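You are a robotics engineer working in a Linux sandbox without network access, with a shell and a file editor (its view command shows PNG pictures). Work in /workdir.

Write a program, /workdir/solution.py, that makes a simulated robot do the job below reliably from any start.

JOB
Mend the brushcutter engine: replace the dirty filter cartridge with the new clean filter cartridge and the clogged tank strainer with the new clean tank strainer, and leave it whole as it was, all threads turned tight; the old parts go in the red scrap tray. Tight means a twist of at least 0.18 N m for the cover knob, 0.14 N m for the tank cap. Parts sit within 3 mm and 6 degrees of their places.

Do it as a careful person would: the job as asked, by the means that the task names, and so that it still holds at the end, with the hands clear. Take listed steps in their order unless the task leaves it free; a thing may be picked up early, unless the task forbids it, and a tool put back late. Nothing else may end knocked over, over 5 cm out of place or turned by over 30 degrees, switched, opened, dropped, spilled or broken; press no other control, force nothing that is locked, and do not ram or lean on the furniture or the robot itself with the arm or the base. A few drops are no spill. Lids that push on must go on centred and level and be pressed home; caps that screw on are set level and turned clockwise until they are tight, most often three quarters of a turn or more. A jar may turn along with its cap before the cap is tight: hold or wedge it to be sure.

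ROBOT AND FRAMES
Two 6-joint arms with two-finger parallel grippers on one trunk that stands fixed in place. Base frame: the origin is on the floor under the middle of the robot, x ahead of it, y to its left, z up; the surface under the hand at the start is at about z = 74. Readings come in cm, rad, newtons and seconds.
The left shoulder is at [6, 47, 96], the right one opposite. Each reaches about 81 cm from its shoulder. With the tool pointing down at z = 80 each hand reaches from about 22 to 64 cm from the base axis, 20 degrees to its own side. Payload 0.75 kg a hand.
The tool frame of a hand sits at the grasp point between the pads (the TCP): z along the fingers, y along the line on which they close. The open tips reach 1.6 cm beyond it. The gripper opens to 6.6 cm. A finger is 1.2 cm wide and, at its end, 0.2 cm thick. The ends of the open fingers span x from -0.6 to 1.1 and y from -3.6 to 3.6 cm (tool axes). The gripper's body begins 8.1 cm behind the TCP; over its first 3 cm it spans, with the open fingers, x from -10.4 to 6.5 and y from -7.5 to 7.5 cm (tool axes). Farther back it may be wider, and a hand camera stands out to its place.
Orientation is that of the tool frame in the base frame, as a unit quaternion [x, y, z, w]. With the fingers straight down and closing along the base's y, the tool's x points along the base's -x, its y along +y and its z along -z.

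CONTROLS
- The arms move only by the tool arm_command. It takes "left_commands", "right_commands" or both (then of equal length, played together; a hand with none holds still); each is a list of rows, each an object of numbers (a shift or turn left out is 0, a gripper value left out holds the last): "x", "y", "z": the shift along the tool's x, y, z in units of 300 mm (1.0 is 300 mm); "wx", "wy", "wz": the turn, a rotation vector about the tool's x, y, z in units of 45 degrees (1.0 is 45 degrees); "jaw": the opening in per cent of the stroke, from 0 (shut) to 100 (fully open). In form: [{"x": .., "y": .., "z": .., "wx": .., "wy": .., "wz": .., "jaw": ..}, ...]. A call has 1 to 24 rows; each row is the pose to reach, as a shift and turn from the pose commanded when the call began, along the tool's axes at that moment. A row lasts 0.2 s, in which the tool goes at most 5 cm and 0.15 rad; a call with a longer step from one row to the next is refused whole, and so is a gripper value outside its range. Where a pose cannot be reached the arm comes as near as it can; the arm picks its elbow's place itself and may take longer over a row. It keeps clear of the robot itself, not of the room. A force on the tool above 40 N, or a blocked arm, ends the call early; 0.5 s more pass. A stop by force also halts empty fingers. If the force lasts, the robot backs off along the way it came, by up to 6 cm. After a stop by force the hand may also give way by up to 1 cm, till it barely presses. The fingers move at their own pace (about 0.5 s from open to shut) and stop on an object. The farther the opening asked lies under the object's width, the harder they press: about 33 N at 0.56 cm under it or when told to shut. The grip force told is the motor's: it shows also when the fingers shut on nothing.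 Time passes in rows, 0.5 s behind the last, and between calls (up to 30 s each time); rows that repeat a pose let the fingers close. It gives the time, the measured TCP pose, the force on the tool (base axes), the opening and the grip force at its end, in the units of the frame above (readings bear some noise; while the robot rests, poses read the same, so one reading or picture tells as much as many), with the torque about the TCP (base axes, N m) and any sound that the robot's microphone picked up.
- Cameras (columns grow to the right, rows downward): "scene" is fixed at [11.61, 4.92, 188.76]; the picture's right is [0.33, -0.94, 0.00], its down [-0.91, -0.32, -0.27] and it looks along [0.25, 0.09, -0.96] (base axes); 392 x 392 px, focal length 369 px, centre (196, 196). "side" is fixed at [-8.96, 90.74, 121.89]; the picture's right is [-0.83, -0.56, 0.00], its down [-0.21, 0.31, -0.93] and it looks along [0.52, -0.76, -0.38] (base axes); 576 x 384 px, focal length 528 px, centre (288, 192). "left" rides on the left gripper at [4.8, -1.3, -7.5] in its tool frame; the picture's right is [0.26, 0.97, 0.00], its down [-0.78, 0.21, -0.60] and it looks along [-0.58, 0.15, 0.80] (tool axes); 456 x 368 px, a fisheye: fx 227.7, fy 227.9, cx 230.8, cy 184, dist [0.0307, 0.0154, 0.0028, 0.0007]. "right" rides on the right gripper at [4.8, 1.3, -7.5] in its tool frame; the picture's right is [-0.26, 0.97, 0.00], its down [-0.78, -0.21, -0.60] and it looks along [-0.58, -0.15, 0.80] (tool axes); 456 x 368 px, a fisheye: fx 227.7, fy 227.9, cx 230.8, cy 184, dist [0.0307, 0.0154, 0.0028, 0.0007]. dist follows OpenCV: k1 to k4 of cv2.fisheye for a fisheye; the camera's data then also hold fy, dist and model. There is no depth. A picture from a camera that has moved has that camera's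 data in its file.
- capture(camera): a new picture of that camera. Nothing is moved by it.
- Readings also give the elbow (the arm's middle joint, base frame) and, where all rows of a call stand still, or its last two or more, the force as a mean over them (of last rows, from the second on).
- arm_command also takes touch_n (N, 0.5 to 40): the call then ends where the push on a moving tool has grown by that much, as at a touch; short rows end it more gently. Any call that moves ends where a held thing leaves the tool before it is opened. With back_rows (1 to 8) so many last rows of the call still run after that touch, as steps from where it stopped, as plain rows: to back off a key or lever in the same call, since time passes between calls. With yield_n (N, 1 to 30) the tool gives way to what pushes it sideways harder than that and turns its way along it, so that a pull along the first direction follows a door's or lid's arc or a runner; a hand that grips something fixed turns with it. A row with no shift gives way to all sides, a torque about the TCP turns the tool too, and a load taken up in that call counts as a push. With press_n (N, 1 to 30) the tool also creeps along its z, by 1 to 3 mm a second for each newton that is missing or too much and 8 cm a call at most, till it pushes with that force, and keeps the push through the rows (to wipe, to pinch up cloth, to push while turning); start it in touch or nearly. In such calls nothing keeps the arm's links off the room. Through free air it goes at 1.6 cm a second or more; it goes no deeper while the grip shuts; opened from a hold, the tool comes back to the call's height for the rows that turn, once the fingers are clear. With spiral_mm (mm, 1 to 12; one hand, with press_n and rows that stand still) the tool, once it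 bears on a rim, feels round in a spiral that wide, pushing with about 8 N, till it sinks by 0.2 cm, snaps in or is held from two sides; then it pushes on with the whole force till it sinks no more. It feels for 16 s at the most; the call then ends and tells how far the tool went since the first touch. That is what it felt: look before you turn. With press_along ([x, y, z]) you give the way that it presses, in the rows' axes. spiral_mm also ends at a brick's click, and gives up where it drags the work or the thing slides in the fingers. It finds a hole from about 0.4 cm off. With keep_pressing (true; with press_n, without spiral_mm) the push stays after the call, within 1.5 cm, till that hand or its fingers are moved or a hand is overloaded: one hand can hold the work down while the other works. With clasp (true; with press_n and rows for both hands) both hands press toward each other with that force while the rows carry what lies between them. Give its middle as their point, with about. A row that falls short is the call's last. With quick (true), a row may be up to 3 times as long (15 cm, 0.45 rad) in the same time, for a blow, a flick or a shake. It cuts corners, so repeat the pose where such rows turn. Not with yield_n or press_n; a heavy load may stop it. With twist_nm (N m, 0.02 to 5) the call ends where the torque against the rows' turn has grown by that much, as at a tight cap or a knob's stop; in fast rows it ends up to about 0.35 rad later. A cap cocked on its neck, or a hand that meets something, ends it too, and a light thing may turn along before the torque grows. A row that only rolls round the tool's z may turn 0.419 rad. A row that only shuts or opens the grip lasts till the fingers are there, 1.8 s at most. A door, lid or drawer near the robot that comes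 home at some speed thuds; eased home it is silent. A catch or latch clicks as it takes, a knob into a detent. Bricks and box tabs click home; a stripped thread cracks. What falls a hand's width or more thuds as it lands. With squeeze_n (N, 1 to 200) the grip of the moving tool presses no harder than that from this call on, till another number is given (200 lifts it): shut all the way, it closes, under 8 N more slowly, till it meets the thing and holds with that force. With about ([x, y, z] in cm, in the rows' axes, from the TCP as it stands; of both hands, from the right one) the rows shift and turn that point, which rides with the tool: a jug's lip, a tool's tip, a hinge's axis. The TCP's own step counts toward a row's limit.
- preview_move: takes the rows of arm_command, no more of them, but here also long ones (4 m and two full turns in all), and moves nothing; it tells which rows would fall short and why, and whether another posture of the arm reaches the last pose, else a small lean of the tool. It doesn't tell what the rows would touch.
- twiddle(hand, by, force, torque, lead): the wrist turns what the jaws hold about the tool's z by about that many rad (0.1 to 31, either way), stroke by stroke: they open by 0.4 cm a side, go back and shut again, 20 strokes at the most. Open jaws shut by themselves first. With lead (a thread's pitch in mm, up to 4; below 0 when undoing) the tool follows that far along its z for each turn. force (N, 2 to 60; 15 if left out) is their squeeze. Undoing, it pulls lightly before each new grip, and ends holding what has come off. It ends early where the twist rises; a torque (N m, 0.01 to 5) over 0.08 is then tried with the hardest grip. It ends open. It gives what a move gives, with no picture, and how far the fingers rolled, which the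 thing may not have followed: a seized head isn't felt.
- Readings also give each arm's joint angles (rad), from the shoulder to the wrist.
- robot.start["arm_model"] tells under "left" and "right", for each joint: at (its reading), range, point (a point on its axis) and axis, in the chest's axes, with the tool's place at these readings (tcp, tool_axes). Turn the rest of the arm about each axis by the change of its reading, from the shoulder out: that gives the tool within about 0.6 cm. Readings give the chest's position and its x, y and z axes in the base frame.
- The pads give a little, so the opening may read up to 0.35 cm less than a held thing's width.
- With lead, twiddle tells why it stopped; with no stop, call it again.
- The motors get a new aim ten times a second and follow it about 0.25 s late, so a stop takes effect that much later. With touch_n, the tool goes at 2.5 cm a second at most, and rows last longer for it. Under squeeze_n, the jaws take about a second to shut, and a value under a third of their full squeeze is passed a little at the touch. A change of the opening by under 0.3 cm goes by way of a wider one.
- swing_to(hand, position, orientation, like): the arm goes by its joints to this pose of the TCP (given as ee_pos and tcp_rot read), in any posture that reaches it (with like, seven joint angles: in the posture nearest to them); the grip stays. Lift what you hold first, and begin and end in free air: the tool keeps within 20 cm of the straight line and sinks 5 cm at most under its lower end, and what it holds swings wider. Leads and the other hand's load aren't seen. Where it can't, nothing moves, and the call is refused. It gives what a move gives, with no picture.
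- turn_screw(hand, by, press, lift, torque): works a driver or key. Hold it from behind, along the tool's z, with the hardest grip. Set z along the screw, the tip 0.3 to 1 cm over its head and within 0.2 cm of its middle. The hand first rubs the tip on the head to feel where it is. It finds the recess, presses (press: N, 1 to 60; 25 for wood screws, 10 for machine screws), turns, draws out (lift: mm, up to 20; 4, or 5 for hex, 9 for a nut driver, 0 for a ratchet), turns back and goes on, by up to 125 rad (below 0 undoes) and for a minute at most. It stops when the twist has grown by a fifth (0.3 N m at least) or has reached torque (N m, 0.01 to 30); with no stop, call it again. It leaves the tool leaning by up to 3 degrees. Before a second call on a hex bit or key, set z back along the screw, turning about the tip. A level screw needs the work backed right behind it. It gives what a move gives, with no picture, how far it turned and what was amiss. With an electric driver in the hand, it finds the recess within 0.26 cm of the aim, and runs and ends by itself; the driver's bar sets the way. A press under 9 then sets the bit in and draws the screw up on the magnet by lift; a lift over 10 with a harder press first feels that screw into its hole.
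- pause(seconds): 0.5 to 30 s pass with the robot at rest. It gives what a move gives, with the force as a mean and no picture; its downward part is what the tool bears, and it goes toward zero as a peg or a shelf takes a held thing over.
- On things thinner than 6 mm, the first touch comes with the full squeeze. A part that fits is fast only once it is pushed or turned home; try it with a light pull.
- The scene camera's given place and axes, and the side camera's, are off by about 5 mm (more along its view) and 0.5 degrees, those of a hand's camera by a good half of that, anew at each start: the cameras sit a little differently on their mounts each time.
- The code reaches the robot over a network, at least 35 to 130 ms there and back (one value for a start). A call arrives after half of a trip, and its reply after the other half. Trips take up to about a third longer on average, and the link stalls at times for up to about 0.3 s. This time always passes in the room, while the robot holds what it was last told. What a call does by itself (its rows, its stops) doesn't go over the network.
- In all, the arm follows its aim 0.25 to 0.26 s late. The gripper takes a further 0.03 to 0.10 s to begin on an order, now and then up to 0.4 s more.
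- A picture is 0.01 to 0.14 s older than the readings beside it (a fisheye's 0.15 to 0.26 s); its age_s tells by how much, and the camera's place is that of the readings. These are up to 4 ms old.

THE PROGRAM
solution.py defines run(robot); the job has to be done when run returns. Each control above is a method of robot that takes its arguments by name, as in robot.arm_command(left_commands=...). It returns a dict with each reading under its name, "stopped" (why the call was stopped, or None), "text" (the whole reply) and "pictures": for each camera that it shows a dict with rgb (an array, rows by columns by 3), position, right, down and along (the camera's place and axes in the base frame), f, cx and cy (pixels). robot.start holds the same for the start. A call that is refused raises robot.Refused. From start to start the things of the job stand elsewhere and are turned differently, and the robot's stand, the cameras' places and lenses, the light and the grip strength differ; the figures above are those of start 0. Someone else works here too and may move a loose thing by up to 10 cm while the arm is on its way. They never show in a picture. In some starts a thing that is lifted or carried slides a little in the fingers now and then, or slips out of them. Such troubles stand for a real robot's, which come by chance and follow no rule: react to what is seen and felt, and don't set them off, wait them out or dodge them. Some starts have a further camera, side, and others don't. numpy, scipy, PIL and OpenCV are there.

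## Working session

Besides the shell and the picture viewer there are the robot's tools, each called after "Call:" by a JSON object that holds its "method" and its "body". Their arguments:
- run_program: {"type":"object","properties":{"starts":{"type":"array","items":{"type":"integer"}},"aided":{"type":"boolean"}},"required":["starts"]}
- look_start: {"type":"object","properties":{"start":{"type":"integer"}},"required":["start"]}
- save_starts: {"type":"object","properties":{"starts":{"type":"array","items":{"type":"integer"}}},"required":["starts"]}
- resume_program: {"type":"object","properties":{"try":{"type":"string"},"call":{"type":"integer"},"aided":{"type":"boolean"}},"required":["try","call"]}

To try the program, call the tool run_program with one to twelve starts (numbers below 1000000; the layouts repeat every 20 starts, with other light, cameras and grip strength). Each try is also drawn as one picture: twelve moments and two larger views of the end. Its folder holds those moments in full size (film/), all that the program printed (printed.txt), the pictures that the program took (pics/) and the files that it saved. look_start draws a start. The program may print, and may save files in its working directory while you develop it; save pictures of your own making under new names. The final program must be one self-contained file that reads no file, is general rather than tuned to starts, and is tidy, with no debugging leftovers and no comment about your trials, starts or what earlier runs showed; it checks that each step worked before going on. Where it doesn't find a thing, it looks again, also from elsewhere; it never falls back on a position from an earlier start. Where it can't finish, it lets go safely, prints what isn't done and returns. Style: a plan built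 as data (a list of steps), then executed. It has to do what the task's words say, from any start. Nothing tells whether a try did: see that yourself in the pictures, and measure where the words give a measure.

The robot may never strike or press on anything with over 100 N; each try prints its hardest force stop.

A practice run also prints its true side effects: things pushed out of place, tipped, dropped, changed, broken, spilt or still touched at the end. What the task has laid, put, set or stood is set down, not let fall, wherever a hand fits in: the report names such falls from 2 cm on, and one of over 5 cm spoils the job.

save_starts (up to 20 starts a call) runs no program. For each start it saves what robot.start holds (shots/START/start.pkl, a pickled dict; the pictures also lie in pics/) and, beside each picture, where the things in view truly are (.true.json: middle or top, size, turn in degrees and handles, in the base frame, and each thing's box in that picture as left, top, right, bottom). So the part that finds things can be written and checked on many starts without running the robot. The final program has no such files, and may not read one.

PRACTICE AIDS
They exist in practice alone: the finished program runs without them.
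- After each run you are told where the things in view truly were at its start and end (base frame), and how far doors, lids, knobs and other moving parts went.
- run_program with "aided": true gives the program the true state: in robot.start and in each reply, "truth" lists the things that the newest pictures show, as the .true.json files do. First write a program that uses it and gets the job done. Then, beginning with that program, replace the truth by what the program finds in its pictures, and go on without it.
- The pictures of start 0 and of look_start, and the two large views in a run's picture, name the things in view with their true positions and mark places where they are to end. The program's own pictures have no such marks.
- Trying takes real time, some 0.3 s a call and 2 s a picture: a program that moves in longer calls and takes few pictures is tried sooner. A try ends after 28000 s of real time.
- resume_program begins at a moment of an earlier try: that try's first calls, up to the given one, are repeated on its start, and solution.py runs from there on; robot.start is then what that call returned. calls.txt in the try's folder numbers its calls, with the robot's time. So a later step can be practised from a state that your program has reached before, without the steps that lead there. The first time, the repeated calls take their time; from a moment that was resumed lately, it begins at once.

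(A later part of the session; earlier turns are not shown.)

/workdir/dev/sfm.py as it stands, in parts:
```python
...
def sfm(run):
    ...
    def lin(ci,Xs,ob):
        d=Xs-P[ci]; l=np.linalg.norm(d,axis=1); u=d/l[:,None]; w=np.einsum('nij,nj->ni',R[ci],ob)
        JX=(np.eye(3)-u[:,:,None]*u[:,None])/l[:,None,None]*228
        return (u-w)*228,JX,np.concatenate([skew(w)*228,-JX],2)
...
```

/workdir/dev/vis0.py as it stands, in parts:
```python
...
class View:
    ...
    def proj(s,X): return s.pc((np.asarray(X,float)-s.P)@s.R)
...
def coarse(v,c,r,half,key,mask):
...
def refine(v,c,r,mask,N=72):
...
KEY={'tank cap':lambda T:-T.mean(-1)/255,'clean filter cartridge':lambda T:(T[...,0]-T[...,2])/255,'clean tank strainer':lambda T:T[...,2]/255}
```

```bash
cd /workdir; mkdir -p src; cat > src/10_geom.py <<'E'
# ---------------------------------------------------------------- geometry

UP = np.array([0.0, 0.0, 1.0])
DEG = np.pi / 180
FINGERS_DOWN = np.diag([-1.0, 1.0, -1.0])


class Failed(Exception):
    """A step did not work."""


def turn(vector):
    return Rotation.from_rotvec(vector).as_matrix()


def turn_vector(matrix):
    return Rotation.from_matrix(matrix).as_rotvec()


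def orthonormal(matrix):
    u, _, v = np.linalg.svd(np.array(matrix, float))
    return u @ v


def length(v):
    return np.linalg.norm(v, axis=-1)


def unit(v):
    return v / length(v)[..., None]


def skew(v):
    return np.cross(np.eye(3), v[..., None, :])


def wrap(angle, period=2 * np.pi):
    return (angle + period / 2) % period - period / 2


class Pose:
    """A place p and axes R (columns) in an outer frame."""

    def __init__(self, p=(0, 0, 0), R=np.eye(3)):
        self.p, self.R = np.array(p, float), np.array(R, float)

    def __mul__(self, other):
        return Pose(self.p + self.R @ other.p, self.R @ other.R)

    def inverse(self):
        return Pose(-self.p @ self.R, self.R.T)

    def outer(self, points):
        return np.asarray(points, float) @ self.R.T + self.p

    def inner(self, points):
        return (np.asarray(points, float) - self.p) @ self.R

    def shifted(self, by):
        return Pose(self.p + by, self.R)

    def raised(self, by):
        return self.shifted(by * UP)

    def turned(self, vector, about):
        R = turn(vector)
        return Pose(about + R @ (self.p - about), R @ self.R)

    def toward(self, other, share):
        return Pose(self.p + share * (other.p - self.p), turn(share * turn_vector(other.R @ self.R.T)) @ self.R)

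    def error_to(self, other):
        return np.r_[other.p - self.p, turn_vector(other.R @ self.R.T)]

    @property
    def yaw(self):
        return np.arctan2(self.R[1, 0], self.R[0, 0])


class Picture:
    """An image with its lens and the pose of its camera."""

    def __init__(self, data, arm=None):
        self.rgb = np.ascontiguousarray(data["rgb"], np.uint8)
        self.colour = self.rgb.astype(np.float32)
        self.focal = np.array([data["f"], data.get("fy", data["f"])], float)
        self.middle = np.array([data["cx"], data["cy"]], float) - 0.5
        self.fisheye = np.r_[np.array(data["dist"])[::-1], 1.0] if data.get("model") == "fisheye" else None
        self.told = Pose(data["position"], orthonormal([data["right"], data["down"], data["along"]]).T)
        self.pose, self.arm = self.told, arm
        self.clear = np.zeros(self.rgb.shape[:2], np.float32)
        self.clear[2:-2, 2:-2] = 1
        if arm:
            self.joints = arm.chain.solve(self.told * arm.told_mount.inverse(), arm.joints)
            self.opening = arm.opening
            self.place()

    def place(self):
        """Set the camera where the arm's calibration puts it, and mask the fingers."""
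        self.tool = self.arm.pose_at(self.joints)
        self.pose = self.tool * self.arm.mount
        rows, columns = np.indices(self.clear.shape)
        self.clear[2:-2, 2:-2] = (np.hypot(columns - self.middle[0], rows - self.middle[1]) < 1.08 * self.focal[0])[2:-2, 2:-2]
        for sign in (-1, 1):
            corners = [(x, sign * (self.opening / 2 + y), z) for z, xs, ys in FINGER_SECTIONS for x in xs for y in ys]
            pixels = self.lens(self.arm.mount.inner(corners)).round().astype(np.int32)
            for first in range(0, len(pixels) - 4, 4):
                cv2.fillConvexPoly(self.clear, cv2.convexHull(pixels[first:first + 8]), 0)

    def lens(self, points):
        """Pixels of points given in the camera's frame."""
        if self.fisheye is None:
            return points[..., :2] / np.maximum(points[..., 2:], 1e-3) * self.focal + self.middle
        off_axis = length(points[..., :2]) + 1e-12
        angle = np.arctan2(off_axis, points[..., 2])
        stretch = angle * np.polyval(self.fisheye, angle ** 2) / off_axis
        return points[..., :2] * stretch[..., None] * self.focal + self.middle

    def pixels(self, points):
        return self.lens(self.pose.inner(points))

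    def sample(self, image, pixels):
        grid = np.clip(pixels, -9, 9999).astype(np.float32)
        if grid.ndim == 2:
            return self.sample(image, grid[None])[0]
        return cv2.remap(image, grid[..., 0], grid[..., 1], cv2.INTER_LINEAR)


E
cat > src/20_arm.py <<'E'
# ---------------------------------------------------------------- arms

class Chain:
    """The nominal kinematics of an arm's six moving joints."""

    MOVING = [0, 1, 3, 4, 5, 6]

    def __init__(self, model, chest):
        self.at = np.array(model["at"])[self.MOVING]
        self.range = np.array(model["range"])[self.MOVING]
        self.points = chest.outer(model["point"])[self.MOVING]
        self.axes = unit(np.array(model["axis"])[self.MOVING] @ chest.R.T)
        self.tool = chest * Pose(model["tcp"], orthonormal(model["tool_axes"]).T)

    def frames(self, joints):
        """The tool's pose, and a point on and the direction of each joint's axis."""
        moved, points, axes = Pose(), [], []
        for point, axis, R in zip(self.points, self.axes, turn(self.axes * (joints - self.at)[:, None])):
            points.append(moved.outer(point))
            axes.append(moved.R @ axis)
            moved = moved * Pose(point - R @ point, R)
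        return moved * self.tool, np.array(points), np.array(axes)

    def pose(self, joints):
        return self.frames(joints)[0]

    def jacobian(self, joints):
        pose, points, axes = self.frames(joints)
        return pose, np.vstack([np.cross(axes, pose.p - points).T, axes.T])

    def solve(self, goal, joints):
        joints = np.array(joints, float)
        for _ in range(40):
            pose, J = self.jacobian(joints)
            error = pose.error_to(goal)
            if abs(error).max() < 1e-5:
                break
            step = np.linalg.solve(J.T @ J + 1e-5 * np.eye(6), J.T @ error)
            joints += step / max(1.0, abs(step).max() / 0.3)
        return joints

    def slack(self, joints):
        """How far a command must lead each joint: for its sag, and either way for its friction."""
        pose, points, axes = self.frames(joints)
        centres = np.array([points[1:3].mean(0), (points[2] + points[4]) / 2, points[4] + 9 * pose.R[:, 2]])
        moments = np.cross(centres[None] - points[:, None], -np.outer(LINK_WEIGHTS, UP) / 100)
        load = np.array([moments[j, first:].sum(0) @ axes[j] for j, first in enumerate((0, 0, 1, 2, 2, 2))])
        return SAG[0] + SAG[1] * load, FRICTION[0] + FRICTION[1] * abs(load)


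class Arm:
    """One arm: its calibration, its readings and moves that allow for sag and friction."""

    def __init__(self, robot, side):
        self.robot, self.side, start = robot, side, robot.start
        self.chain = Chain(start["arm_model"][side], Pose(start["chest position"], orthonormal(start["chest axes"]).T))
        self.shoulder = self.chain.points[1]
        self.hand_length = length(self.chain.tool.p - self.chain.points[4])
        self.told_mount = self.chain.tool.inverse() * Picture(start["pictures"][side]).told
        self.calibrate(np.zeros(len(ERROR_SPREAD)))
        self.read(start)
        self.play = np.zeros(6)
        self.command = self.expected_command()

    def calibrate(self, errors):
        """Errors: six joint offsets, the camera's turn and shift, the arm base's turn and shift."""
        self.errors = errors
        self.mount = self.told_mount.turned(errors[6:9], self.told_mount.p).shifted(errors[9:12])
        self.base = Pose().turned(errors[12:15], self.shoulder).shifted(errors[15:18])

    def camera_jacobian(self, joints):
        """The camera's turn and shift for a change in each of the errors."""
        tool, points, axes = self.chain.frames(joints + self.errors[:6])
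        eye, none, one = tool.outer(self.mount.p), np.zeros((3, 3)), np.eye(3)
        return np.block([[axes.T, tool.R, none, one, none],
                         [np.cross(axes, eye - points).T, none, tool.R, skew(self.shoulder - eye), one]])

    def pose_at(self, joints):
        return self.base * self.chain.pose(joints + self.errors[:6])

    @property
    def pose(self):
        return self.pose_at(self.joints)

    def joints_for(self, pose, near):
        return self.chain.solve(self.base.inverse() * pose, near + self.errors[:6]) - self.errors[:6]

    def stretch(self, pose):
        """The distance from the shoulder to the wrist."""
        return length(pose.p - self.hand_length * pose.R[:, 2] - self.base.outer(self.shoulder))

    def aimed(self, point, lean=0.0, swivel=0.0):
        """Tool axes that point down, lean away from the shoulder and are then swivelled about the vertical."""
        out = np.asarray(point) - self.shoulder
        return turn((np.arctan2(out[1], out[0]) + swivel) * UP) @ turn([0, -lean, 0]) @ FINGERS_DOWN

    def read(self, reply):
        def value(name):
            return np.array(reply[f"{self.side}_{name}"], float)

        joints = value("joint angles")[Chain.MOVING]
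        pose, J = self.chain.jacobian(joints)
        self.joints = joints + J[:3].T @ np.linalg.solve(J[:3] @ J[:3].T + 100 * np.eye(3), value("ee_pos") - pose.p)
        self.opening, self.grip_force = float(value("grip_width")), float(value("finger_force"))
        self.force, self.torque = value("contact_force"), value("torque")

    def look(self):
        return Picture(self.robot.capture(camera=self.side)["pictures"][self.side], self)

    def expected_command(self):
        sag, friction = self.chain.slack(self.joints)
        return self.chain.pose(self.joints + sag + friction * self.play)

    def send(self, commands, jaw=None, **options):
        """Play commanded poses; returns why the robot stopped, or None."""
        rows = []
        for command in commands:
            step = self.command.inverse() * command
            values = np.r_[step.p / 30, turn_vector(step.R) / (np.pi / 4)]
            rows.append(dict(zip(("x", "y", "z", "wx", "wy", "wz"), values.tolist())))
            if jaw is not None:
                rows[-1]["jaw"] = float(np.clip(100 * jaw / STROKE, 0, 100))
        reply = self.robot.arm_command(**{self.side + "_commands": rows}, **options)
        self.read(reply)
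        self.command = self.chain.pose(self.joints) if reply["stopped"] else commands[-1]
        return reply["stopped"]

    def follow(self, path, rest=0, **options):
        """Lead the tool through the poses of a path, one to a row."""
        joints, track = self.joints, []
        for pose in path:
            joints = self.joints_for(pose, joints)
            track.append(joints)
        commands, last, before = [], self.command, self.joints
        limit = np.array([4.8, 0.145]) * (3 if options.get("quick") else 1)
        for joints in track:
            self.play = np.clip(self.play + (joints - before) / (0.08 * DEG), -1, 1)
            sag, friction = self.chain.slack(joints)
            command = self.chain.pose(joints + sag + friction * self.play)
            parts = int(max(length(last.error_to(command).reshape(2, 3)) / limit)) + 1
            commands += [last.toward(command, (k + 1) / parts) for k in range(parts)]
            last, before = command, joints
        commands += [last] * rest
        for chunk in np.array_split(np.array(commands), -(-len(commands) // 24)):
            stopped = self.send(list(chunk), **options)
            if stopped:
                return stopped
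        return None

    def line(self, *goals, step=3.5, swing=0.12):
        """Poses on the straight lines from the tool through the goals."""
        path, start = [], self.pose
        for goal in goals:
            parts = int(max(length(start.error_to(goal).reshape(2, 3)) / (step, swing))) + 1
            path += [start.toward(goal, (k + 1) / parts) for k in range(parts)]
            start = goal
        return path

    def move(self, *goals, step=3.5, swing=0.12, **options):
        """Move through free air, and learn from the result where the command stands."""
        stopped = self.follow(self.line(*goals, step=step, swing=swing), **options)
        if stopped:
            raise Failed(f"the {self.side} arm was stopped: {stopped}")
        expected = self.expected_command()
        self.command = Pose(self.command.toward(expected, 0.7).p, self.command.toward(expected, 0.3).R)

    def settle(self, goal, within=0.08, point=(0, 0, 0), tries=5):
        """Correct until a point of the tool's frame is where the goal puts it."""
        for _ in range(tries):
            miss = goal.outer(point) - self.pose.outer(point)
            if length(miss * (1, 1, 0.5)) < within:
                return
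            self.move(goal)

    def jaws(self, opening, force=None):
        options = {} if force is None else {"squeeze_n": force}
        self.send([self.command], jaw=opening, **options)


E
cat > src/30_calib.py <<'E'
# ---------------------------------------------------------------- self-calibration

def features(picture):
    """SIFT features of the picture as a camera looking straight down would see it."""
    half, focal = 330, 200.0
    grid = np.indices((2 * half + 1,) * 2).transpose(1, 2, 0)
    pixels = picture.lens(np.dstack([(grid - half) / focal, -np.ones(grid.shape[:2])]) @ picture.pose.R)
    grey = cv2.cvtColor(picture.sample(picture.rgb, pixels), cv2.COLOR_RGB2GRAY)
    clear = picture.sample(cv2.erode(picture.clear, np.ones((15, 15))), pixels) > 0.99
    points, codes = cv2.SIFT_create(contrastThreshold=0.006).detectAndCompute(grey, clear.astype(np.uint8))
    keep = [k for k, point in enumerate(points) if point.size < 9]
    places = np.array([points[k].pt[::-1] for k in keep]).reshape(-1, 2) - 0.25
    flat = (places - half) / focal
    return SimpleNamespace(flat=flat, rays=unit(np.c_[flat, -np.ones(len(flat))]) @ picture.pose.R,
                           codes=codes[keep] if keep else [], angles=np.array([points[k].angle for k in keep]))


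def matches(a, b):
    """Pairs of features that look alike and agree with one motion of the camera."""
    if min(len(a.codes), len(b.codes)) < 12:
        return []
    pairs = np.array([(m.queryIdx, m.trainIdx) for m, other in cv2.BFMatcher().knnMatch(a.codes, b.codes, 2)
                      if m.distance < 0.75 * other.distance
                      and abs(wrap(a.angles[m.queryIdx] - b.angles[m.trainIdx], 360)) < 25])
    if len(pairs) < 12:
        return []
    _, good = cv2.findEssentialMat(a.flat[pairs[:, 0]], b.flat[pairs[:, 1]], np.eye(3), cv2.RANSAC, 0.999, 0.0035)
    return pairs[good.ravel() > 0] if good is not None and good.sum() >= 10 else []


def tracks(pictures):
    """Sightings of the same spots from several places: picture numbers, spot numbers and rays."""
    found = [features(picture) for picture in pictures]
    first = np.cumsum([0] + [len(f.flat) for f in found])
    links = np.array([(first[i] + m, first[j] + n) for i in range(len(found)) for j in range(i)
                      for m, n in matches(found[i], found[j])]).reshape(-1, 2)
    _, label = connected_components(coo_matrix((np.ones(len(links)), links.T), (first[-1],) * 2), directed=False)
    view = np.repeat(np.arange(len(found)), np.diff(first))
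    eyes = np.array([picture.pose.p for picture in pictures])
    keep = np.zeros(len(label), bool)
    for spot in np.flatnonzero(np.bincount(label) >= 2):
        views = view[label == spot]
        keep[label == spot] = len(set(views)) == len(views) and np.ptp(eyes[views], axis=0).max() > 3
    return view[keep], np.unique(label[keep], return_inverse=True)[1], np.vstack([f.rays for f in found])[keep]


def calibrate(arms, pictures):
    """Find both arms' errors by bundle adjustment, with the bench top as the level.

    Returns the spots that were seen and the remaining doubt about the hands' tilt (rad).
    """
    view, spot, rays = tracks(pictures)
    if len(view) < 100:
        return np.zeros((0, 3)), np.inf
    size, count = len(ERROR_SPREAD), spot.max() + 1
    prior = np.tile(ERROR_SPREAD ** -2.0, len(arms))

    def summed(values):
        total = np.zeros((count,) + values.shape[1:])
        np.add.at(total, spot, values)
        return total

    spots = None
    for step in range(50):
        poses = [p.arm.pose_at(p.joints) * p.arm.mount for p in pictures]
        eyes = np.array([pose.p for pose in poses])[view]
        seen = np.einsum("nij,nj->ni", np.array([pose.R for pose in poses])[view], rays)
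        if spots is None:
            spots = summed(eyes + seen * ((BENCH + 3 - eyes[:, 2]) / seen[:, 2])[:, None]) / np.bincount(spot)[:, None]
        twists = np.zeros((len(pictures), 6, len(prior)))
        for twist, picture in zip(twists, pictures):
            first = arms.index(picture.arm) * size
            twist[:, first:first + size] = picture.arm.camera_jacobian(picture.joints)
        way = unit(spots[spot] - eyes)
        noise = max(0.4, 20 * 0.8 ** step) / pictures[0].focal[0]
        weight = 1 / np.hypot(noise, length(way - seen))[:, None, None]
        miss = (way - seen)[:, :, None] * weight
        by_spot = (np.eye(3) - way[:, :, None] * way[:, None]) / length(spots[spot] - eyes)[:, None, None] * weight
        by_error = np.concatenate([skew(seen) * weight, -by_spot], 2) @ twists[view]
        normal = summed(by_spot @ by_spot) + 0.01 * np.eye(3)
        pull, coupling = summed(by_spot @ miss), summed(by_spot @ by_error)
        doubt = np.sqrt(np.linalg.inv(normal)[:, 2, 2])
        if step >= 22:
            height = spots[:, 2] - BENCH
            free_height = height - np.linalg.solve(normal, pull)[:, 2, 0]
            band = np.hypot(max(0.1, 0.8 * 0.88 ** (step - 22)), doubt)
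            on_bench = np.exp(-0.5 * (free_height / band) ** 2) * (doubt < 0.4) / band ** 2
            normal[:, 2, 2] += on_bench
            pull[:, 2, 0] += on_bench * height
        inverse = np.linalg.inv(normal)
        errors = np.concatenate([arm.errors for arm in arms])
        reduced = (np.einsum("nki,nkj->ij", by_error, by_error) + np.diag(prior)
                   - np.einsum("nki,nkj->ij", coupling, inverse @ coupling))
        slope = (by_error * miss).sum((0, 1)) + prior * errors - (coupling * (inverse @ pull)).sum((0, 1))
        change = -np.linalg.solve(reduced, slope)
        spots -= np.clip((inverse @ (pull + coupling @ change[:, None]))[..., 0], -5, 5)
        for arm, own in zip(arms, (errors + change).reshape(-1, size)):
            arm.calibrate(own)
    for picture in pictures:
        picture.place()
    tilt = twists[:, :2] @ np.linalg.inv(reduced) @ twists[:, :2].transpose(0, 2, 1)
    sure = (summed(1.0 * (length(way - seen) < 2 * noise)) >= 3) & (doubt < 0.5)
    return spots[sure], np.sqrt(np.trace(tilt, axis1=1, axis2=2).max())


E
cat > src/00_head.py <<'E'
"""Service the brushcutter engine: renew its filter cartridge and its tank strainer.

Lengths are in cm and angles in rad, in the base frame.
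"""
from types import SimpleNamespace

import cv2
import numpy as np
from scipy.optimize import least_squares
from scipy.sparse import coo_matrix
from scipy.sparse.csgraph import connected_components
from scipy.spatial.transform import Rotation

BENCH = 74.0
STROKE = 6.6
REACH = 58.3
LINK_WEIGHTS = np.array([7.8, 7.4, 9.8])
SAG = np.radians([[0, -0.05, -0.8, 0, 0, 0], [0, -0.13, 0.11, -0.5, -0.5, 0]])
FRICTION = np.radians([[0.1, 0.19, 0.0, 0.14, 0.15, 0.15], [0, 0.07, 0.11, 0.4, 0.4, 0]])
ERROR_SPREAD = np.r_[np.radians([0.6, 0.5, 0.5, 2.2, 2.2, 2.2] + [0.25] * 3), [0.3] * 3, np.radians([0.4] * 3), [0.25] * 3]
FINGER_SECTIONS = [(1.7, (-0.7, 0.7), (-0.1, 0.4)), (-2.5, (-0.7, 1.7), (-0.1, 2.2)), (-4.0, (-0.7, 2.5), (-0.1, 3.5)), (-7.0, (-0.7, 2.5), (-0.1, 4.5))]


E
cat > dev/devlog.py <<'E'

# ---- development harness
import pickle as _pk, time as _tm
np.set_printoptions(precision=2,suppress=True,linewidth=170)
_LOG=[]; TRUTH={}; _F=open('dev.txt','w'); NOW=[0,0]
def log(*a): print('[%d %.0fs]'%(len(_LOG)-1,NOW[0]),*[np.round(x,2) if isinstance(x,float) else x for x in a],file=_F,flush=True)
def tru(n):
    for k,t in TRUTH.items():
        if k.endswith(n) or k.startswith(n): return t
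def T(n): return np.array(tru(n)['centre'],float)
def tr(n):
    t=tru(n); return (t['centre'],t['yaw'],t['tilt']) if t else None
class Spy:
    def __init__(s,r): s.r=r; s.start=r.start; s.Refused=r.Refused; s.note('start',{},r.start)
    def note(s,n,kw,o):
        _LOG.append((n,kw,o)); NOW[0]=o.get('t',NOW[0]); s.last=o
        for t in o.get('truth',[]): TRUTH[t['name']]=t
        extra={k:v for k,v in o.items() if v is not None and not k.startswith(('left','right','chest')) and k not in('text','truth','pictures','t','taken','arm_model')}
        if extra: log('   !!',extra)
    def __getattr__(s,n):
        def f(**kw): o=getattr(s.r,n)(**kw); s.note(n,kw,o); return o
        return f
KEEP={}
_run=globals().get('run')
def run(robot):
    try: (globals().get('main') or _run)(Spy(robot))
    finally: _pk.dump(_LOG,open('log.pkl','wb')); _pk.dump(KEEP,open('keep.pkl','wb'))
E
cat > dev/e5.py <<'E'
SURVEY={'left':[((32,42,110),0,0),((44,34,100),0,70),((44,30,100),0,-70),((42,16,98),30,0),((30,16,108),0,-20),((44,8,99),25,30),((40,26,98),0,20),((28,48,106),0,0)],
 'right':[((34,-24,108),0,0),((36,-10,99),0,-70),((38,-10,99),0,70),((44,-4,98),32,0),((28,-2,104),0,0),((46,-12,100),10,25),((28,-48,106),0,0)]}
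def reachable(arm,p,lean=0,sw=0):
    while arm.stretch(Pose(p,arm.aimed(p,lean,sw)))>REACH and lean<1: lean+=DEG
    return Pose(p,arm.aimed(p,lean,sw))
def survey(robot):
    arms=[Arm(robot,'left'),Arm(robot,'right')]; pics=[Picture(robot.start['pictures'][a.side],a) for a in arms]
    arms[1].move(reachable(arms[1],(28,-48,106)))
    for a in arms:
        for p,l,s in SURVEY[a.side]:
            g=reachable(a,p,l*DEG,s*DEG); a.move(g,rest=2,swing=0.3,quick=True); pics.append(a.look()); log('sv',a.pose.error_to(g)*[1,1,1,57,57,57])
    t=_tm.process_time(); spots,doubt=calibrate(arms,pics); log('calib',len(spots),doubt/DEG,_tm.process_time()-t)
    for a in arms: log(a.errors/ERROR_SPREAD); KEEP[a.side]=a.errors
    KEEP['spots']=spots; KEEP['nsurvey']=len(_LOG)
    return arms,pics
E
cat > dev/e5b.py <<'E'
def main(robot):
    (L,R),pics=survey(robot); robot.capture(camera='scene')
    def visit(a,n,views):
        c=T(n); c[2]=tru(n)['foot_top_z'][1]; a.move(reachable(a,[c[0],c[1],100]))
        for dz,l,s in views:
            g=reachable(a,c+dz*UP,l*DEG,s*DEG); a.move(g,step=2); e=[a.pose.error_to(g)[:3]]
            for k in range(3): a.move(g); e.append(a.pose.error_to(g)[:3])
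            log(n,*e,a.pose.error_to(g)[3:]/DEG); a.look()
        a.move(reachable(a,[c[0],c[1],100]))
    visit(L,'clean tank strainer',[(9,0,0)]); visit(L,'clean filter cartridge',[(11,0,0)]); visit(L,'tank cap',[(3,0,0),(3,0,100),(3,0,-100),(3,30,0)])
    visit(L,'cover knob',[(4,30,0)]); L.move(reachable(L,(28,48,106))); visit(R,'cover knob',[(3,0,0),(3,35,-30),(3,35,30)])
    for a in(L,R):
        for w in(5,3.3): a.jaws(w); a.send([a.command]); a.look()
E
cat src/*.py dev/devlog.py dev/e5.py dev/e5b.py > solution.py; python3 -c "
import pickle,runpy,numpy as np,os
os.chdir('tmp'); m=runpy.run_path('../solution.py')
class R: start=pickle.load(open('../shots/4/start.pkl','rb'))
for h in('left','right'):
    a=m['Arm'](R,h); print(a.told_mount.p,a.command.p-a.pose.p,a.command.R[:,2]); q=a.joints
    for p,l,s in m['SURVEY'][h]:
        g=m['reachable'](a,p,np.radians(l),np.radians(s)); q=a.joints_for(g,q); print(q,round(a.stretch(g),1),abs(a.pose_at(q).error_to(g)).max()<1e-4)
"
```

```text
[ 4.86 -1.26 -7.39] [-0.08  0.1   0.7 ] [ 0.01 -0.   -1.  ]
[ 0.19 -0.3   1.76  0.    1.69 -0.  ] 43.1 True
[0.33 0.16 1.57 0.   1.41 1.22] 46.8 True
[ 0.42  0.2   1.51 -0.    1.43 -1.22] 48.0 True
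[ 0.71  0.11  1.8  -0.    0.71 -0.  ] 42.2 True
[ 0.91  0.11  1.36 -0.    1.67 -0.35] 50.6 True
[ 0.89  0.42  1.29 -0.28  1.09  0.7 ] 51.8 True
[0.55 0.16 1.63 0.   1.35 0.35] 45.6 True
[-0.05 -0.46  2.02  0.    1.59 -0.  ] 37.2 True
[ 5.    1.23 -7.3 ] [ 0.03 -0.02  0.67] [-0.01  0.   -1.  ]
[ 0.69  0.01  1.49 -0.    1.64 -0.  ] 48.3 True
[0.89 0.42 1.22 0.   1.51 1.22] 52.9 True
[ 0.86  0.47  1.13 -0.    1.54 -1.22] 54.0 True
[ 0.85  0.41  1.37 -0.    0.81 -0.  ] 50.5 True
[ 1.12  0.54  0.85 -0.    1.75 -0.  ] 57.4 True
[ 0.69  0.52  1.03  0.08  1.43 -0.47] 55.3 True
[-0.05 -0.46  2.02 -0.    1.59 -0.  ] 37.2 True
```

Call:
{"method": "run_program", "body": {"starts": [0,3,4,7,8,9,12,17], "aided": true}}

```text
start 0: the program ran to its end; ended at 140 s after 106 calls; force stops 0; side effects: none; picture: runs/006_start0/film.png
truly, at the start (base frame, cm): brushcutter engine middle [37.3, 7.6, 83.1], turned -86.0 degrees; clean filter cartridge middle [50.4, 30.7, 75.7], turned -38.0 degrees; clean tank strainer middle [25.0, 42.4, 76.1], turned 33.0 degrees; filter cover middle [38.1, -2.4, 86.5], turned -86.0 degrees; cover knob middle [38.1, -2.4, 90.5], turned -86.0 degrees; tank cap middle [35.0, 18.0, 84.1], turned -86.0 degrees; engine scrap top [44.4, -21.7, 74.4], turned -117.0 degrees; red scrap tray middle [44.4, -21.7, 75.5], turned -117.0 degrees; service parts tray middle [37.5, 34.0, 74.6], turned -90.0 degrees
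truly, at the end (base frame, cm): brushcutter engine middle [37.3, 7.6, 83.1], turned -86.0 degrees; clean filter cartridge middle [50.4, 30.7, 75.7], turned -38.0 degrees; clean tank strainer middle [25.0, 42.4, 76.1], turned 33.0 degrees; filter cover middle [38.1, -2.4, 86.5], turned -86.0 degrees; cover knob middle [38.1, -2.4, 90.5], turned -86.0 degrees; tank cap middle [35.0, 18.0, 84.1], turned -86.0 degrees; engine scrap top [44.4, -21.7, 74.4], turned -117.0 degrees; red scrap tray middle [44.4, -21.7, 75.5], turned -117.0 degrees; service parts tray middle [37.5, 34.0, 74.6], turned -90.0 degrees; fuel primer middle [63.5, -27.8, 75.5], turned -8.0 degrees

start 3: the program ran to its end; ended at 141 s after 106 calls; force stops 0; side effects: none; picture: runs/006_start3/film.png
truly, at the start (base frame, cm): brushcutter engine middle [38.9, 8.6, 83.1], turned -92.0 degrees; clean filter cartridge middle [29.4, 29.9, 75.7], turned 89.0 degrees; clean tank strainer middle [58.1, 42.2, 76.1], turned 165.0 degrees; filter cover middle [38.6, -1.3, 86.5], turned -92.0 degrees; cover knob middle [38.6, -1.3, 90.5], turned -92.0 degrees; tank cap middle [37.8, 19.2, 84.1], turned -92.0 degrees; engine scrap top [50.7, -22.4, 74.4], turned -122.0 degrees; service parts tray middle [42.5, 34.0, 74.6], turned -90.0 degrees; red scrap tray middle [50.7, -22.4, 75.5], turned -122.0 degrees
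truly, at the end (base frame, cm): brushcutter engine middle [38.9, 8.6, 83.1], turned -92.0 degrees; clean filter cartridge middle [29.4, 29.9, 75.7], turned 89.0 degrees; clean tank strainer middle [58.1, 42.2, 76.1], turned 165.0 degrees; filter cover middle [38.6, -1.3, 86.5], turned -92.0 degrees; cover knob middle [38.6, -1.3, 90.5], turned -92.0 degrees; tank cap middle [37.8, 19.2, 84.1], turned -92.0 degrees; engine scrap top [50.7, -22.4, 74.4], turned -122.0 degrees; red scrap tray middle [50.7, -22.4, 75.5], turned -122.0 degrees; service parts tray middle [42.5, 34.0, 74.6], turned -90.0 degrees

start 4: the program ran to its end; ended at 143 s after 106 calls; force stops 0; side effects: none; picture: runs/006_start4/film.png
truly, at the start (base frame, cm): brushcutter engine middle [47.0, 11.0, 83.1], turned -101.0 degrees; clean filter cartridge middle [29.9, 33.3, 75.7], turned 11.0 degrees; clean tank strainer middle [30.9, 42.5, 76.1], turned -117.0 degrees; filter cover middle [45.1, 1.2, 86.5], turned -101.0 degrees; cover knob middle [45.1, 1.2, 90.5], turned -101.0 degrees; tank cap middle [47.5, 21.6, 84.1], turned -101.0 degrees; engine scrap top [47.6, -20.6, 74.4], turned -84.0 degrees
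truly, at the end (base frame, cm): brushcutter engine middle [47.0, 11.0, 83.1], turned -101.0 degrees; clean filter cartridge middle [29.9, 33.3, 75.7], turned 11.0 degrees; clean tank strainer middle [30.9, 42.5, 76.1], turned -117.0 degrees; filter cover middle [45.1, 1.2, 86.5], turned -101.0 degrees; cover knob middle [45.1, 1.2, 90.5], turned -101.0 degrees; tank cap middle [47.5, 21.6, 84.1], turned -101.0 degrees; engine scrap top [47.6, -20.6, 74.4], turned -84.0 degrees; red scrap tray middle [47.6, -20.6, 75.5], turned -84.0 degrees; service parts tray middle [45.0, 40.6, 74.6], turned -83.0 degrees; fuel primer middle [68.5, -22.8, 75.5], turned -8.0 degrees

start 7: the program ran to its end; ended at 142 s after 106 calls; force stops 0; side effects: none; picture: runs/006_start7/film.png
truly, at the start (base frame, cm): brushcutter engine middle [34.3, 12.4, 83.1], turned -94.0 degrees; clean filter cartridge middle [48.5, 22.5, 75.7], turned -90.0 degrees; clean tank strainer middle [50.3, 33.5, 76.1], turned -117.0 degrees; filter cover middle [33.6, 2.4, 86.5], turned -94.0 degrees; cover knob middle [33.6, 2.4, 90.5], turned -94.0 degrees; tank cap middle [33.6, 23.0, 84.1], turned -94.0 degrees; engine scrap top [41.6, -17.5, 74.4], turned -90.0 degrees; red scrap tray middle [41.6, -17.5, 75.5], turned -90.0 degrees; service parts tray middle [33.5, 40.4, 74.6], turned -105.0 degrees
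truly, at the end (base frame, cm): brushcutter engine middle [34.3, 12.4, 83.1], turned -94.0 degrees; clean filter cartridge middle [48.5, 22.5, 75.7], turned -90.0 degrees; clean tank strainer middle [50.3, 33.5, 76.1], turned -117.0 degrees; filter cover middle [33.6, 2.4, 86.5], turned -94.0 degrees; cover knob middle [33.6, 2.4, 90.5], turned -94.0 degrees; tank cap middle [33.6, 23.0, 84.1], turned -94.0 degrees; engine scrap top [41.6, -17.5, 74.4], turned -90.0 degrees; service parts tray middle [33.5, 40.4, 74.6], turned -105.0 degrees; red scrap tray middle [41.6, -17.5, 75.5], turned -90.0 degrees

start 8: the program ran to its end; ended at 139 s after 106 calls; force stops 0; side effects: none; picture: runs/006_start8/film.png
truly, at the start (base frame, cm): brushcutter engine middle [46.7, 11.8, 83.1], turned -60.0 degrees; clean filter cartridge middle [42.8, 34.9, 76.1], turned 143.0 degrees; clean tank strainer middle [58.6, 43.4, 76.1], turned -42.0 degrees; filter cover middle [51.6, 3.1, 86.5], turned -60.0 degrees; cover knob middle [51.6, 3.1, 90.5], turned -60.0 degrees; tank cap middle [40.2, 20.2, 84.1], turned -60.0 degrees; engine scrap top [56.6, -19.1, 74.4], turned -84.0 degrees; service parts tray middle [45.3, 39.0, 74.6], turned -91.0 degrees
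truly, at the end (base frame, cm): brushcutter engine middle [46.7, 11.8, 83.1], turned -60.0 degrees; clean filter cartridge middle [42.8, 34.9, 76.1], turned 143.0 degrees; clean tank strainer middle [58.6, 43.4, 76.1], turned -42.0 degrees; filter cover middle [51.6, 3.1, 86.5], turned -60.0 degrees; cover knob middle [51.6, 3.1, 90.5], turned -60.0 degrees; tank cap middle [40.2, 20.2, 84.1], turned -60.0 degrees; engine scrap top [56.6, -19.1, 74.4], turned -84.0 degrees; red scrap tray middle [56.6, -19.1, 75.5], turned -84.0 degrees; service parts tray middle [45.3, 39.0, 74.6], turned -91.0 degrees; fuel primer middle [73.5, -22.8, 75.5], turned -8.0 degrees; engine service leaflet middle [74.3, 38.6, 87.3], turned -89.0 degrees

start 9: the program ran to its end; ended at 148 s after 106 calls; force stops 0; side effects: none; picture: runs/006_start9/film.png
truly, at the start (base frame, cm): brushcutter engine middle [48.1, 6.3, 83.1], turned -82.0 degrees; clean filter cartridge middle [41.5, 42.5, 76.1], turned 87.0 degrees; clean tank strainer middle [32.0, 23.3, 76.1], turned -174.0 degrees; filter cover middle [49.6, -3.6, 86.5], turned -82.0 degrees; cover knob middle [49.6, -3.6, 90.5], turned -82.0 degrees; tank cap middle [45.1, 16.5, 84.1], turned -82.0 degrees; engine scrap top [39.3, -22.8, 74.4], turned -112.0 degrees; red scrap tray middle [39.3, -22.8, 75.5], turned -112.0 degrees; service parts tray middle [37.6, 38.0, 74.6], turned -77.0 degrees
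truly, at the end (base frame, cm): brushcutter engine middle [48.1, 6.3, 83.1], turned -82.0 degrees; clean filter cartridge middle [41.5, 42.5, 76.1], turned 87.0 degrees; clean tank strainer middle [32.0, 23.3, 76.1], turned -174.0 degrees; filter cover middle [49.6, -3.6, 86.5], turned -82.0 degrees; cover knob middle [49.6, -3.6, 90.5], turned -82.0 degrees; tank cap middle [45.1, 16.5, 84.1], turned -82.0 degrees; engine scrap top [39.3, -22.8, 74.4], turned -112.0 degrees; red scrap tray middle [39.3, -22.8, 75.5], turned -112.0 degrees; service parts tray middle [37.6, 38.0, 74.6], turned -77.0 degrees; fuel primer middle [68.5, -27.8, 75.5], turned -8.0 degrees

start 12: the program ran to its end; ended at 187 s after 115 calls; force stops 0; side effects: none; picture: runs/006_start12/film.png
truly, at the start (base frame, cm): brushcutter engine middle [46.1, 11.4, 83.1], turned -98.0 degrees; clean filter cartridge middle [44.9, 44.5, 76.1], turned -64.0 degrees; clean tank strainer middle [57.8, 35.1, 76.1], turned -177.0 degrees; filter cover middle [44.8, 1.5, 86.5], turned -98.0 degrees; cover knob middle [44.8, 1.5, 90.5], turned -98.0 degrees; tank cap middle [46.0, 22.0, 84.1], turned -98.0 degrees; engine scrap top [48.3, -19.3, 74.4], turned -73.0 degrees; service parts tray middle [43.8, 41.7, 74.6], turned -112.0 degrees
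truly, at the end (base frame, cm): brushcutter engine middle [46.1, 11.4, 83.1], turned -98.0 degrees; clean filter cartridge middle [44.9, 44.5, 76.1], turned -64.0 degrees; clean tank strainer middle [57.8, 35.1, 76.1], turned -177.0 degrees; filter cover middle [44.8, 1.5, 86.5], turned -98.0 degrees; cover knob middle [44.8, 1.5, 90.5], turned -98.0 degrees; tank cap middle [46.0, 22.0, 84.1], turned -98.0 degrees; red scrap tray middle [48.3, -19.3, 75.5], turned -73.0 degrees; service parts tray middle [43.8, 41.7, 74.6], turned -112.0 degrees; fuel primer middle [73.5, -22.8, 75.5], turned -8.0 degrees

start 17: the program ran to its end; ended at 145 s after 106 calls; force stops 0; side effects: none; picture: runs/006_start17/film.png
truly, at the start (base frame, cm): brushcutter engine middle [50.7, 11.0, 83.1], turned -99.0 degrees; clean filter cartridge middle [46.6, 37.7, 76.1], turned 111.0 degrees; clean tank strainer middle [40.8, 46.3, 76.5], turned 137.0 degrees; filter cover middle [49.2, 1.1, 86.5], turned -99.0 degrees; cover knob middle [49.2, 1.1, 90.5], turned -99.0 degrees; tank cap middle [50.9, 21.6, 84.1], turned -99.0 degrees; engine scrap top [52.7, -17.7, 74.4], turned -76.0 degrees; service parts tray middle [45.2, 42.0, 74.6], turned -79.0 degrees
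truly, at the end (base frame, cm): brushcutter engine middle [50.7, 11.0, 83.1], turned -99.0 degrees; clean filter cartridge middle [46.6, 37.7, 76.1], turned 111.0 degrees; clean tank strainer middle [40.8, 46.3, 76.5], turned 137.0 degrees; filter cover middle [49.2, 1.1, 86.5], turned -99.0 degrees; cover knob middle [49.2, 1.1, 90.5], turned -99.0 degrees; tank cap middle [50.9, 21.6, 84.1], turned -99.0 degrees; engine scrap top [52.7, -17.7, 74.4], turned -76.0 degrees; red scrap tray middle [52.7, -17.7, 75.5], turned -76.0 degrees; service parts tray middle [45.2, 42.0, 74.6], turned -79.0 degrees; fuel primer middle [73.5, -22.8, 75.5], turned -8.0 degrees
```

```bash
cd /workdir; cat runs/006_start8/dev.txt; grep -h -A2 calib runs/006_*/dev.txt; grep '!!' runs/006_*/dev.txt
```

```text
[3 4s] sv [ 0.04  0.15  0.04 -0.22 -0.13  0.14]
[5 6s] sv [ 0.01  0.06 -0.    0.25 -0.08  0.24]
[7 9s] sv [-0.05 -0.12  0.09 -0.17 -0.08 -0.1 ]
[9 11s] sv [ 0.06 -0.07  0.18 -0.03  0.2   0.13]
[11 13s] sv [-0.09 -0.08 -0.24  0.02 -0.15 -0.04]
[13 15s] sv [ 0.01  0.04 -0.1   0.05  0.03  0.38]
[15 18s] sv [-0.04 -0.08  0.23 -0.06 -0.04  0.03]
[17 20s] sv [ 0.21  0.3  -0.06 -0.03  0.03 -0.15]
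[19 23s] sv [-0.04 -0.04 -0.02 -0.03 -0.18 -0.07]
[21 25s] sv [ 0.04 -0.02 -0.13  0.11 -0.18 -0.46]
[23 28s] sv [-0.19  0.1   0.03 -0.09  0.14  0.36]
[25 30s] sv [ 0.13  0.05  0.6  -0.04 -0.31 -0.22]
[27 32s] sv [ 0.42 -0.12 -0.3  -0.07  0.02 -0.16]
[29 34s] sv [-0.4   0.22 -0.13 -0.06  0.16  0.52]
[31 38s] sv [-0.08 -0.2   0.02 -0.03 -0.13 -0.27]
[31 38s] calib 194 0.21 6.2
[31 38s] [-0.3   0.37 -0.53  0.43  0.16  1.05  0.38 -0.96 -0.15  0.06  0.37  1.09 -0.39 -0.29  0.2   0.39  0.64 -0.17]
[31 38s] [ 1.31 -0.26 -1.11 -1.46  0.21 -0.09  0.08  0.67  0.04  0.72 -0.55  0.98 -0.69  0.1   0.87 -0.4  -0.59  0.53]
[37 51s] clean tank strainer [-0.13 -0.01 -0.04] [-0.09  0.01 -0.  ] [0.02 0.04 0.23] [0.11 0.03 0.17] [ 0.   -0.29  0.1 ]
[44 59s] clean filter cartridge [ 0.01 -0.02 -0.09] [-0.05  0.02  0.04] [-0.06 -0.    0.04] [ 0.14 -0.03  0.03] [-0.05 -0.13 -0.18]
[51 66s] tank cap [-0.01 -0.09 -0.16] [-0.04 -0.14  0.19] [-0.11  0.04  0.04] [-0.04  0.01 -0.02] [0.09 0.08 0.01]
[56 72s] tank cap [ 0.15  0.   -0.06] [ 0.07 -0.02 -0.08] [-0.08  0.11 -0.07] [-0.1  -0.04  0.09] [0.11 0.17 0.11]
[61 86s] tank cap [-0.   -0.32  0.16] [ 0.09 -0.11  0.08] [-0.14 -0.26 -0.04] [-0.13 -0.39 -0.08] [ 1.8  -0.06 80.64]
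[67 101s] tank cap [ 0.29 -0.44 -1.44] [0.13 0.26 0.66] [ 0.1   0.15 -0.67] [0.11 0.08 0.28] [ 0.79 -0.14 19.52]
[74 109s] cover knob [ 0.68  0.76 -0.07] [0.45 0.57 0.3 ] [ 0.06  0.1  -0.15] [-0.03 -0.03  0.15] [ 0.18 -0.01  2.52]
[82 121s] cover knob [-0.09 -0.01 -0.19] [-0.07 -0.    0.48] [-0.02 -0.05 -0.46] [-0.01 -0.04  0.32] [-0.01  0.04 -0.18]
[87 125s] cover knob [ 0.07 -0.16 -0.24] [-0.07  0.04  0.12] [-0.01  0.08 -0.11] [-0.02 -0.09  0.01] [-0.41 -0.2  -0.04]
[92 130s] cover knob [-0.02  0.18 -0.03] [-0.    0.13 -0.01] [0.05 0.09 0.06] [-0.04 -0.04 -0.  ] [-0.02  0.17 -0.02]
[31 39s] calib 342 0.18 8.11
[31 39s] [ 0.22 -0.85 -0.52 -0.35  0.85  0.06  0.19  0.78  0.02 -0.8  -0.13  0.55  0.96  0.22 -0.15 -0.26  0.66 -1.06]
[31 39s] [-0.79 -1.03  0.37  1.2   0.64  0.21 -1.09  0.33 -0.    0.42  0.5   0.89  0.42  1.25 -0.52  0.26 -0.67  1.92]
--
[31 40s] calib 181 0.23 5.87
[31 40s] [ 0.61 -0.13  0.64 -1.33  1.03  1.56 -0.47 -0.71 -0.17 -0.77  0.14  0.8   0.2  -0.55 -0.41 -0.12  0.4  -0.12]
[31 40s] [ 0.17 -0.14  0.11  0.34  0.35  1.04  1.03  0.71  0.15  0.77 -0.23 -0.74 -0.02 -0.5   0.12  0.12 -0.37  0.58]
--
[31 40s] calib 240 0.15 6.96
[31 40s] [ 0.05  0.08 -0.    0.19 -0.09 -0.76  0.91  0.24 -0.02  0.61  1.36 -0.88 -0.1   0.09 -0.03 -0.17  0.26  0.23]
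[31 40s] [-0.63 -0.1   0.15  0.37  0.41 -1.32 -0.94 -0.07 -0.15  0.83  0.29 -1.45  0.25 -0.43 -0.42  0.17 -0.25 -0.26]
--
[31 39s] calib 229 0.23 7.96
[31 39s] [ 1.88 -0.13 -0.23 -2.   -0.29  2.27  0.36 -0.01 -0.24 -0.54 -0.07  0.08  0.89  0.59 -1.25 -0.32 -0.72  0.89]
[31 39s] [ 0.64  0.04  0.02 -1.14  0.14  0.54  0.28 -0.38  0.02 -0.27  0.52  1.96 -0.43 -0.01  0.43  0.32  0.74  0.79]
--
[31 39s] calib 354 0.14 7.97
[31 39s] [ 0.39  0.15 -1.66 -0.71  0.34 -0.03  0.32 -0.28 -0.03 -0.38  0.57 -0.44  0.68  1.1  -0.26 -0.27 -0.25 -0.42]
[31 39s] [-0.6  -0.06  0.64  0.89 -0.54 -2.32 -0.47 -0.78 -0.25  0.55 -0.1  -1.69  0.05 -0.28 -0.4   0.25  0.29  1.1 ]
--
[31 39s] calib 419 0.17 8.0
[31 39s] [-1.21  0.08 -0.01  1.57  0.02  0.38 -0.35  0.97 -0.06 -0.59  0.43  0.44  0.25 -1.11  0.81  0.18  1.22 -0.08]
[31 39s] [-0.48 -1.08  2.49  0.68 -0.78 -0.78  1.83 -0.07 -0.09  0.7   0.19  1.54  0.12  1.35 -0.32 -0.19 -1.22  5.37]
--
[31 38s] calib 194 0.21 6.2
[31 38s] [-0.3   0.37 -0.53  0.43  0.16  1.05  0.38 -0.96 -0.15  0.06  0.37  1.09 -0.39 -0.29  0.2   0.39  0.64 -0.17]
[31 38s] [ 1.31 -0.26 -1.11 -1.46  0.21 -0.09  0.08  0.67  0.04  0.72 -0.55  0.98 -0.69  0.1   0.87 -0.4  -0.59  0.53]
--
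[31 41s] calib 164 0.23 6.12
[31 41s] [ 1.58  0.48 -0.06 -1.29 -0.98 -0.42  2.86  0.85  0.01  1.46  0.18 -1.25  0.5  -0.66 -1.05 -0.46 -0.76  0.28]
[31 41s] [-0.26  0.77  0.2  -0.45  0.52 -0.53  0.    0.57 -0.1  -0.83  0.4   0.73 -0.11 -1.01 -0.17  0.46  0.77  0.82]
```

```bash
cd /workdir; ls src dev runs; cat > dev/replay.py <<'E'
import sys,pickle,glob,types
import numpy as np
np.set_printoptions(precision=2,suppress=True,linewidth=170)
exec(''.join(open(f).read() for f in sorted(glob.glob('/workdir/src/*.py'))))
def load(run,cal=True):
    L=pickle.load(open(run+'/log.pkl','rb')); keep=pickle.load(open(run+'/keep.pkl','rb'))
    r=SimpleNamespace(start=L[0][2]); arms={h:Arm(r,h) for h in('left','right')}; pics=[]; truth={}
    if cal:
        for h in arms: arms[h].calibrate(keep[h])
    for k,(n,kw,o) in enumerate(L):
        if 'left_ee_pos' in o:
            for a in arms.values(): a.read(o)
        for t in o.get('truth',[]): truth[t['name']]=t
        for c,p in o['pictures'].items():
            v=Picture(p,arms.get(c)); v.k=k; v.cam=c; v.truth=dict(truth); pics.append(v)
    return SimpleNamespace(L=L,arms=arms,pics=pics,hand=[p for p in pics if p.arm],truth=truth,keep=keep,at={p.k:p for p in pics})
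E
cat > dev/evalcal.py <<'E'
import sys; sys.path.insert(0,'dev')
from replay import *
import vis0
RAD={'tank cap':2.55,'clean filter cartridge':2.7,'clean tank strainer':1.75}
def check(d):
    out=[]
    for p in d.hand:
        v=vis0.View(d.L[p.k][2]['pictures'][p.cam]); v.R=p.pose.R; v.P=p.pose.p
        for n,key in vis0.KEY.items():
            t=d.truth[n]; c=np.r_[t['centre'][:2],t['foot_top_z'][1]]; uv=v.proj(c); dist=np.linalg.norm(c-v.P)
            if not(15<uv[0]<440 and 15<uv[1]<350) or dist>(22 if p.cam=='left' else 40): continue
            s,c1=vis0.coarse(v,c,RAD[n],2,key,p.clear)
            o=s>0.5 and vis0.refine(v,c1,RAD[n],p.clear)
            if o and o[1]>0.6: out.append(f"{p.cam[0]}{p.k}{n[-3:]}{o[0]-c}")
    return out
if __name__=='__main__':
  for r in sys.argv[1:]:
    d=load(r); z=d.keep['spots'][:,2]; print(r,np.histogram(z,np.arange(72.5,76,0.2))[0],*check(d))
E
python3 dev/evalcal.py runs/006_start*
```

```text
dev:
common.py
devlog.py
e1.py
e2.py
e3.py
e4.py
e5.py
e5b.py
kin0.py
lib0.py
sfm.py
sheet.py
vis0.py

runs:
002_start0
003_start0
003_start1
003_start2
003_start8
004_start0
005_start0
005_start4
006_start0
006_start12
006_start17
006_start3
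006_start4
006_start7
006_start8
006_start9

src:
00_head.py
10_geom.py
20_arm.py
30_calib.py
runs/006_start0 [  0   0   0   0   0   3  11 198  20   2   0   1   1   3   1   4   1] r0cap[-0.59  0.35 -0.17] l38ner[-0.45  0.29  0.06] l45dge[-0.39  0.4   0.13] l52cap[-0.5   0.24 -0.08] l57cap[-0.44  0.12 -0.06] l62cap[-0.31  0.15 -0.14]
runs/006_start12 [ 0  0  0  2  0  3  6 79  5  2  3  0  2  0  1  4  1] l9cap[-0.82  0.56  0.07] l38ner[-0.61  0.91  0.05] l45dge[-0.8   0.65  0.04] l52cap[-0.74  0.61 -0.11] l57cap[-0.82  0.5  -0.22] l62cap[-0.64  0.52 -0.07]
runs/006_start17 [  0   0   0   0   0   1  12 144   9   1   4   1   2   4   0   3   1] l38ner[ 0.01 -0.06  0.11] l45dge[-0.03 -0.03  0.07] l45ner[ 0.05 -0.15  0.22] l52cap[-0.15 -0.04 -0.06] l57cap[-0.15 -0.12 -0.03] l62cap[-0.08 -0.08 -0.05]
runs/006_start3 [  0   0   0   0   1   1  12 105   5   1   1   1   2   2   2   2   0] l38ner[ 0.23 -0.06  0.1 ] l45dge[0.11 0.12 0.01] l52cap[-0.02  0.13 -0.03] l57cap[ 0.02 -0.02 -0.07] l62cap[ 0.14  0.04 -0.07]
runs/006_start4 [  0   0   0   0   0   0  26 209  17   8   2   0   1   4   1   2   2] l9cap[-0.23  0.29  0.05] l38dge[0.12 0.26 0.04] l38ner[0.05 0.28 0.15] l45dge[0.15 0.21 0.09] l45ner[0.08 0.19 0.22] l52cap[-0.07  0.33 -0.08] l57cap[-0.25  0.05 -0.18] l62cap[ 0.12  0.08 -0.06]
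runs/006_start7 [  0   0   0   0   1   3  26 244  21   0   1   4   0   2   0   0   0] l15cap[0.1  0.15 0.03] l38dge[0.14 0.13 0.04] l38ner[0.06 0.09 0.28] l45dge[0.08 0.18 0.1 ] l45ner[-0.1  -0.16  0.59] l52cap[-0.02  0.1  -0.02] l57cap[ 0.03 -0.01 -0.09] l62cap[ 0.15  0.02 -0.08]
runs/006_start8 [ 0  0  0  0  1  0 14 85 12  3  2  1  5  3  1  1  0] l38ner[ 0.15  0.05 -0.02] l45dge[ 0.11 -0.05 -0.01] l57cap[ 0.1   0.01 -0.05] l62cap[ 0.18 -0.06 -0.04]
runs/006_start9 [ 0  0  0  1  0  0  6 63  8  2  2  0  1  0  1  3  0] l9cap[ 0.25 -0.2   0.04] l38ner[ 0.58 -0.17  0.07] l45dge[ 0.61 -0.24  0.06] l52cap[ 0.35 -0.18 -0.08] l57cap[ 0.19 -0.39 -0.13] l62cap[ 0.37 -0.51 -0.16]
```

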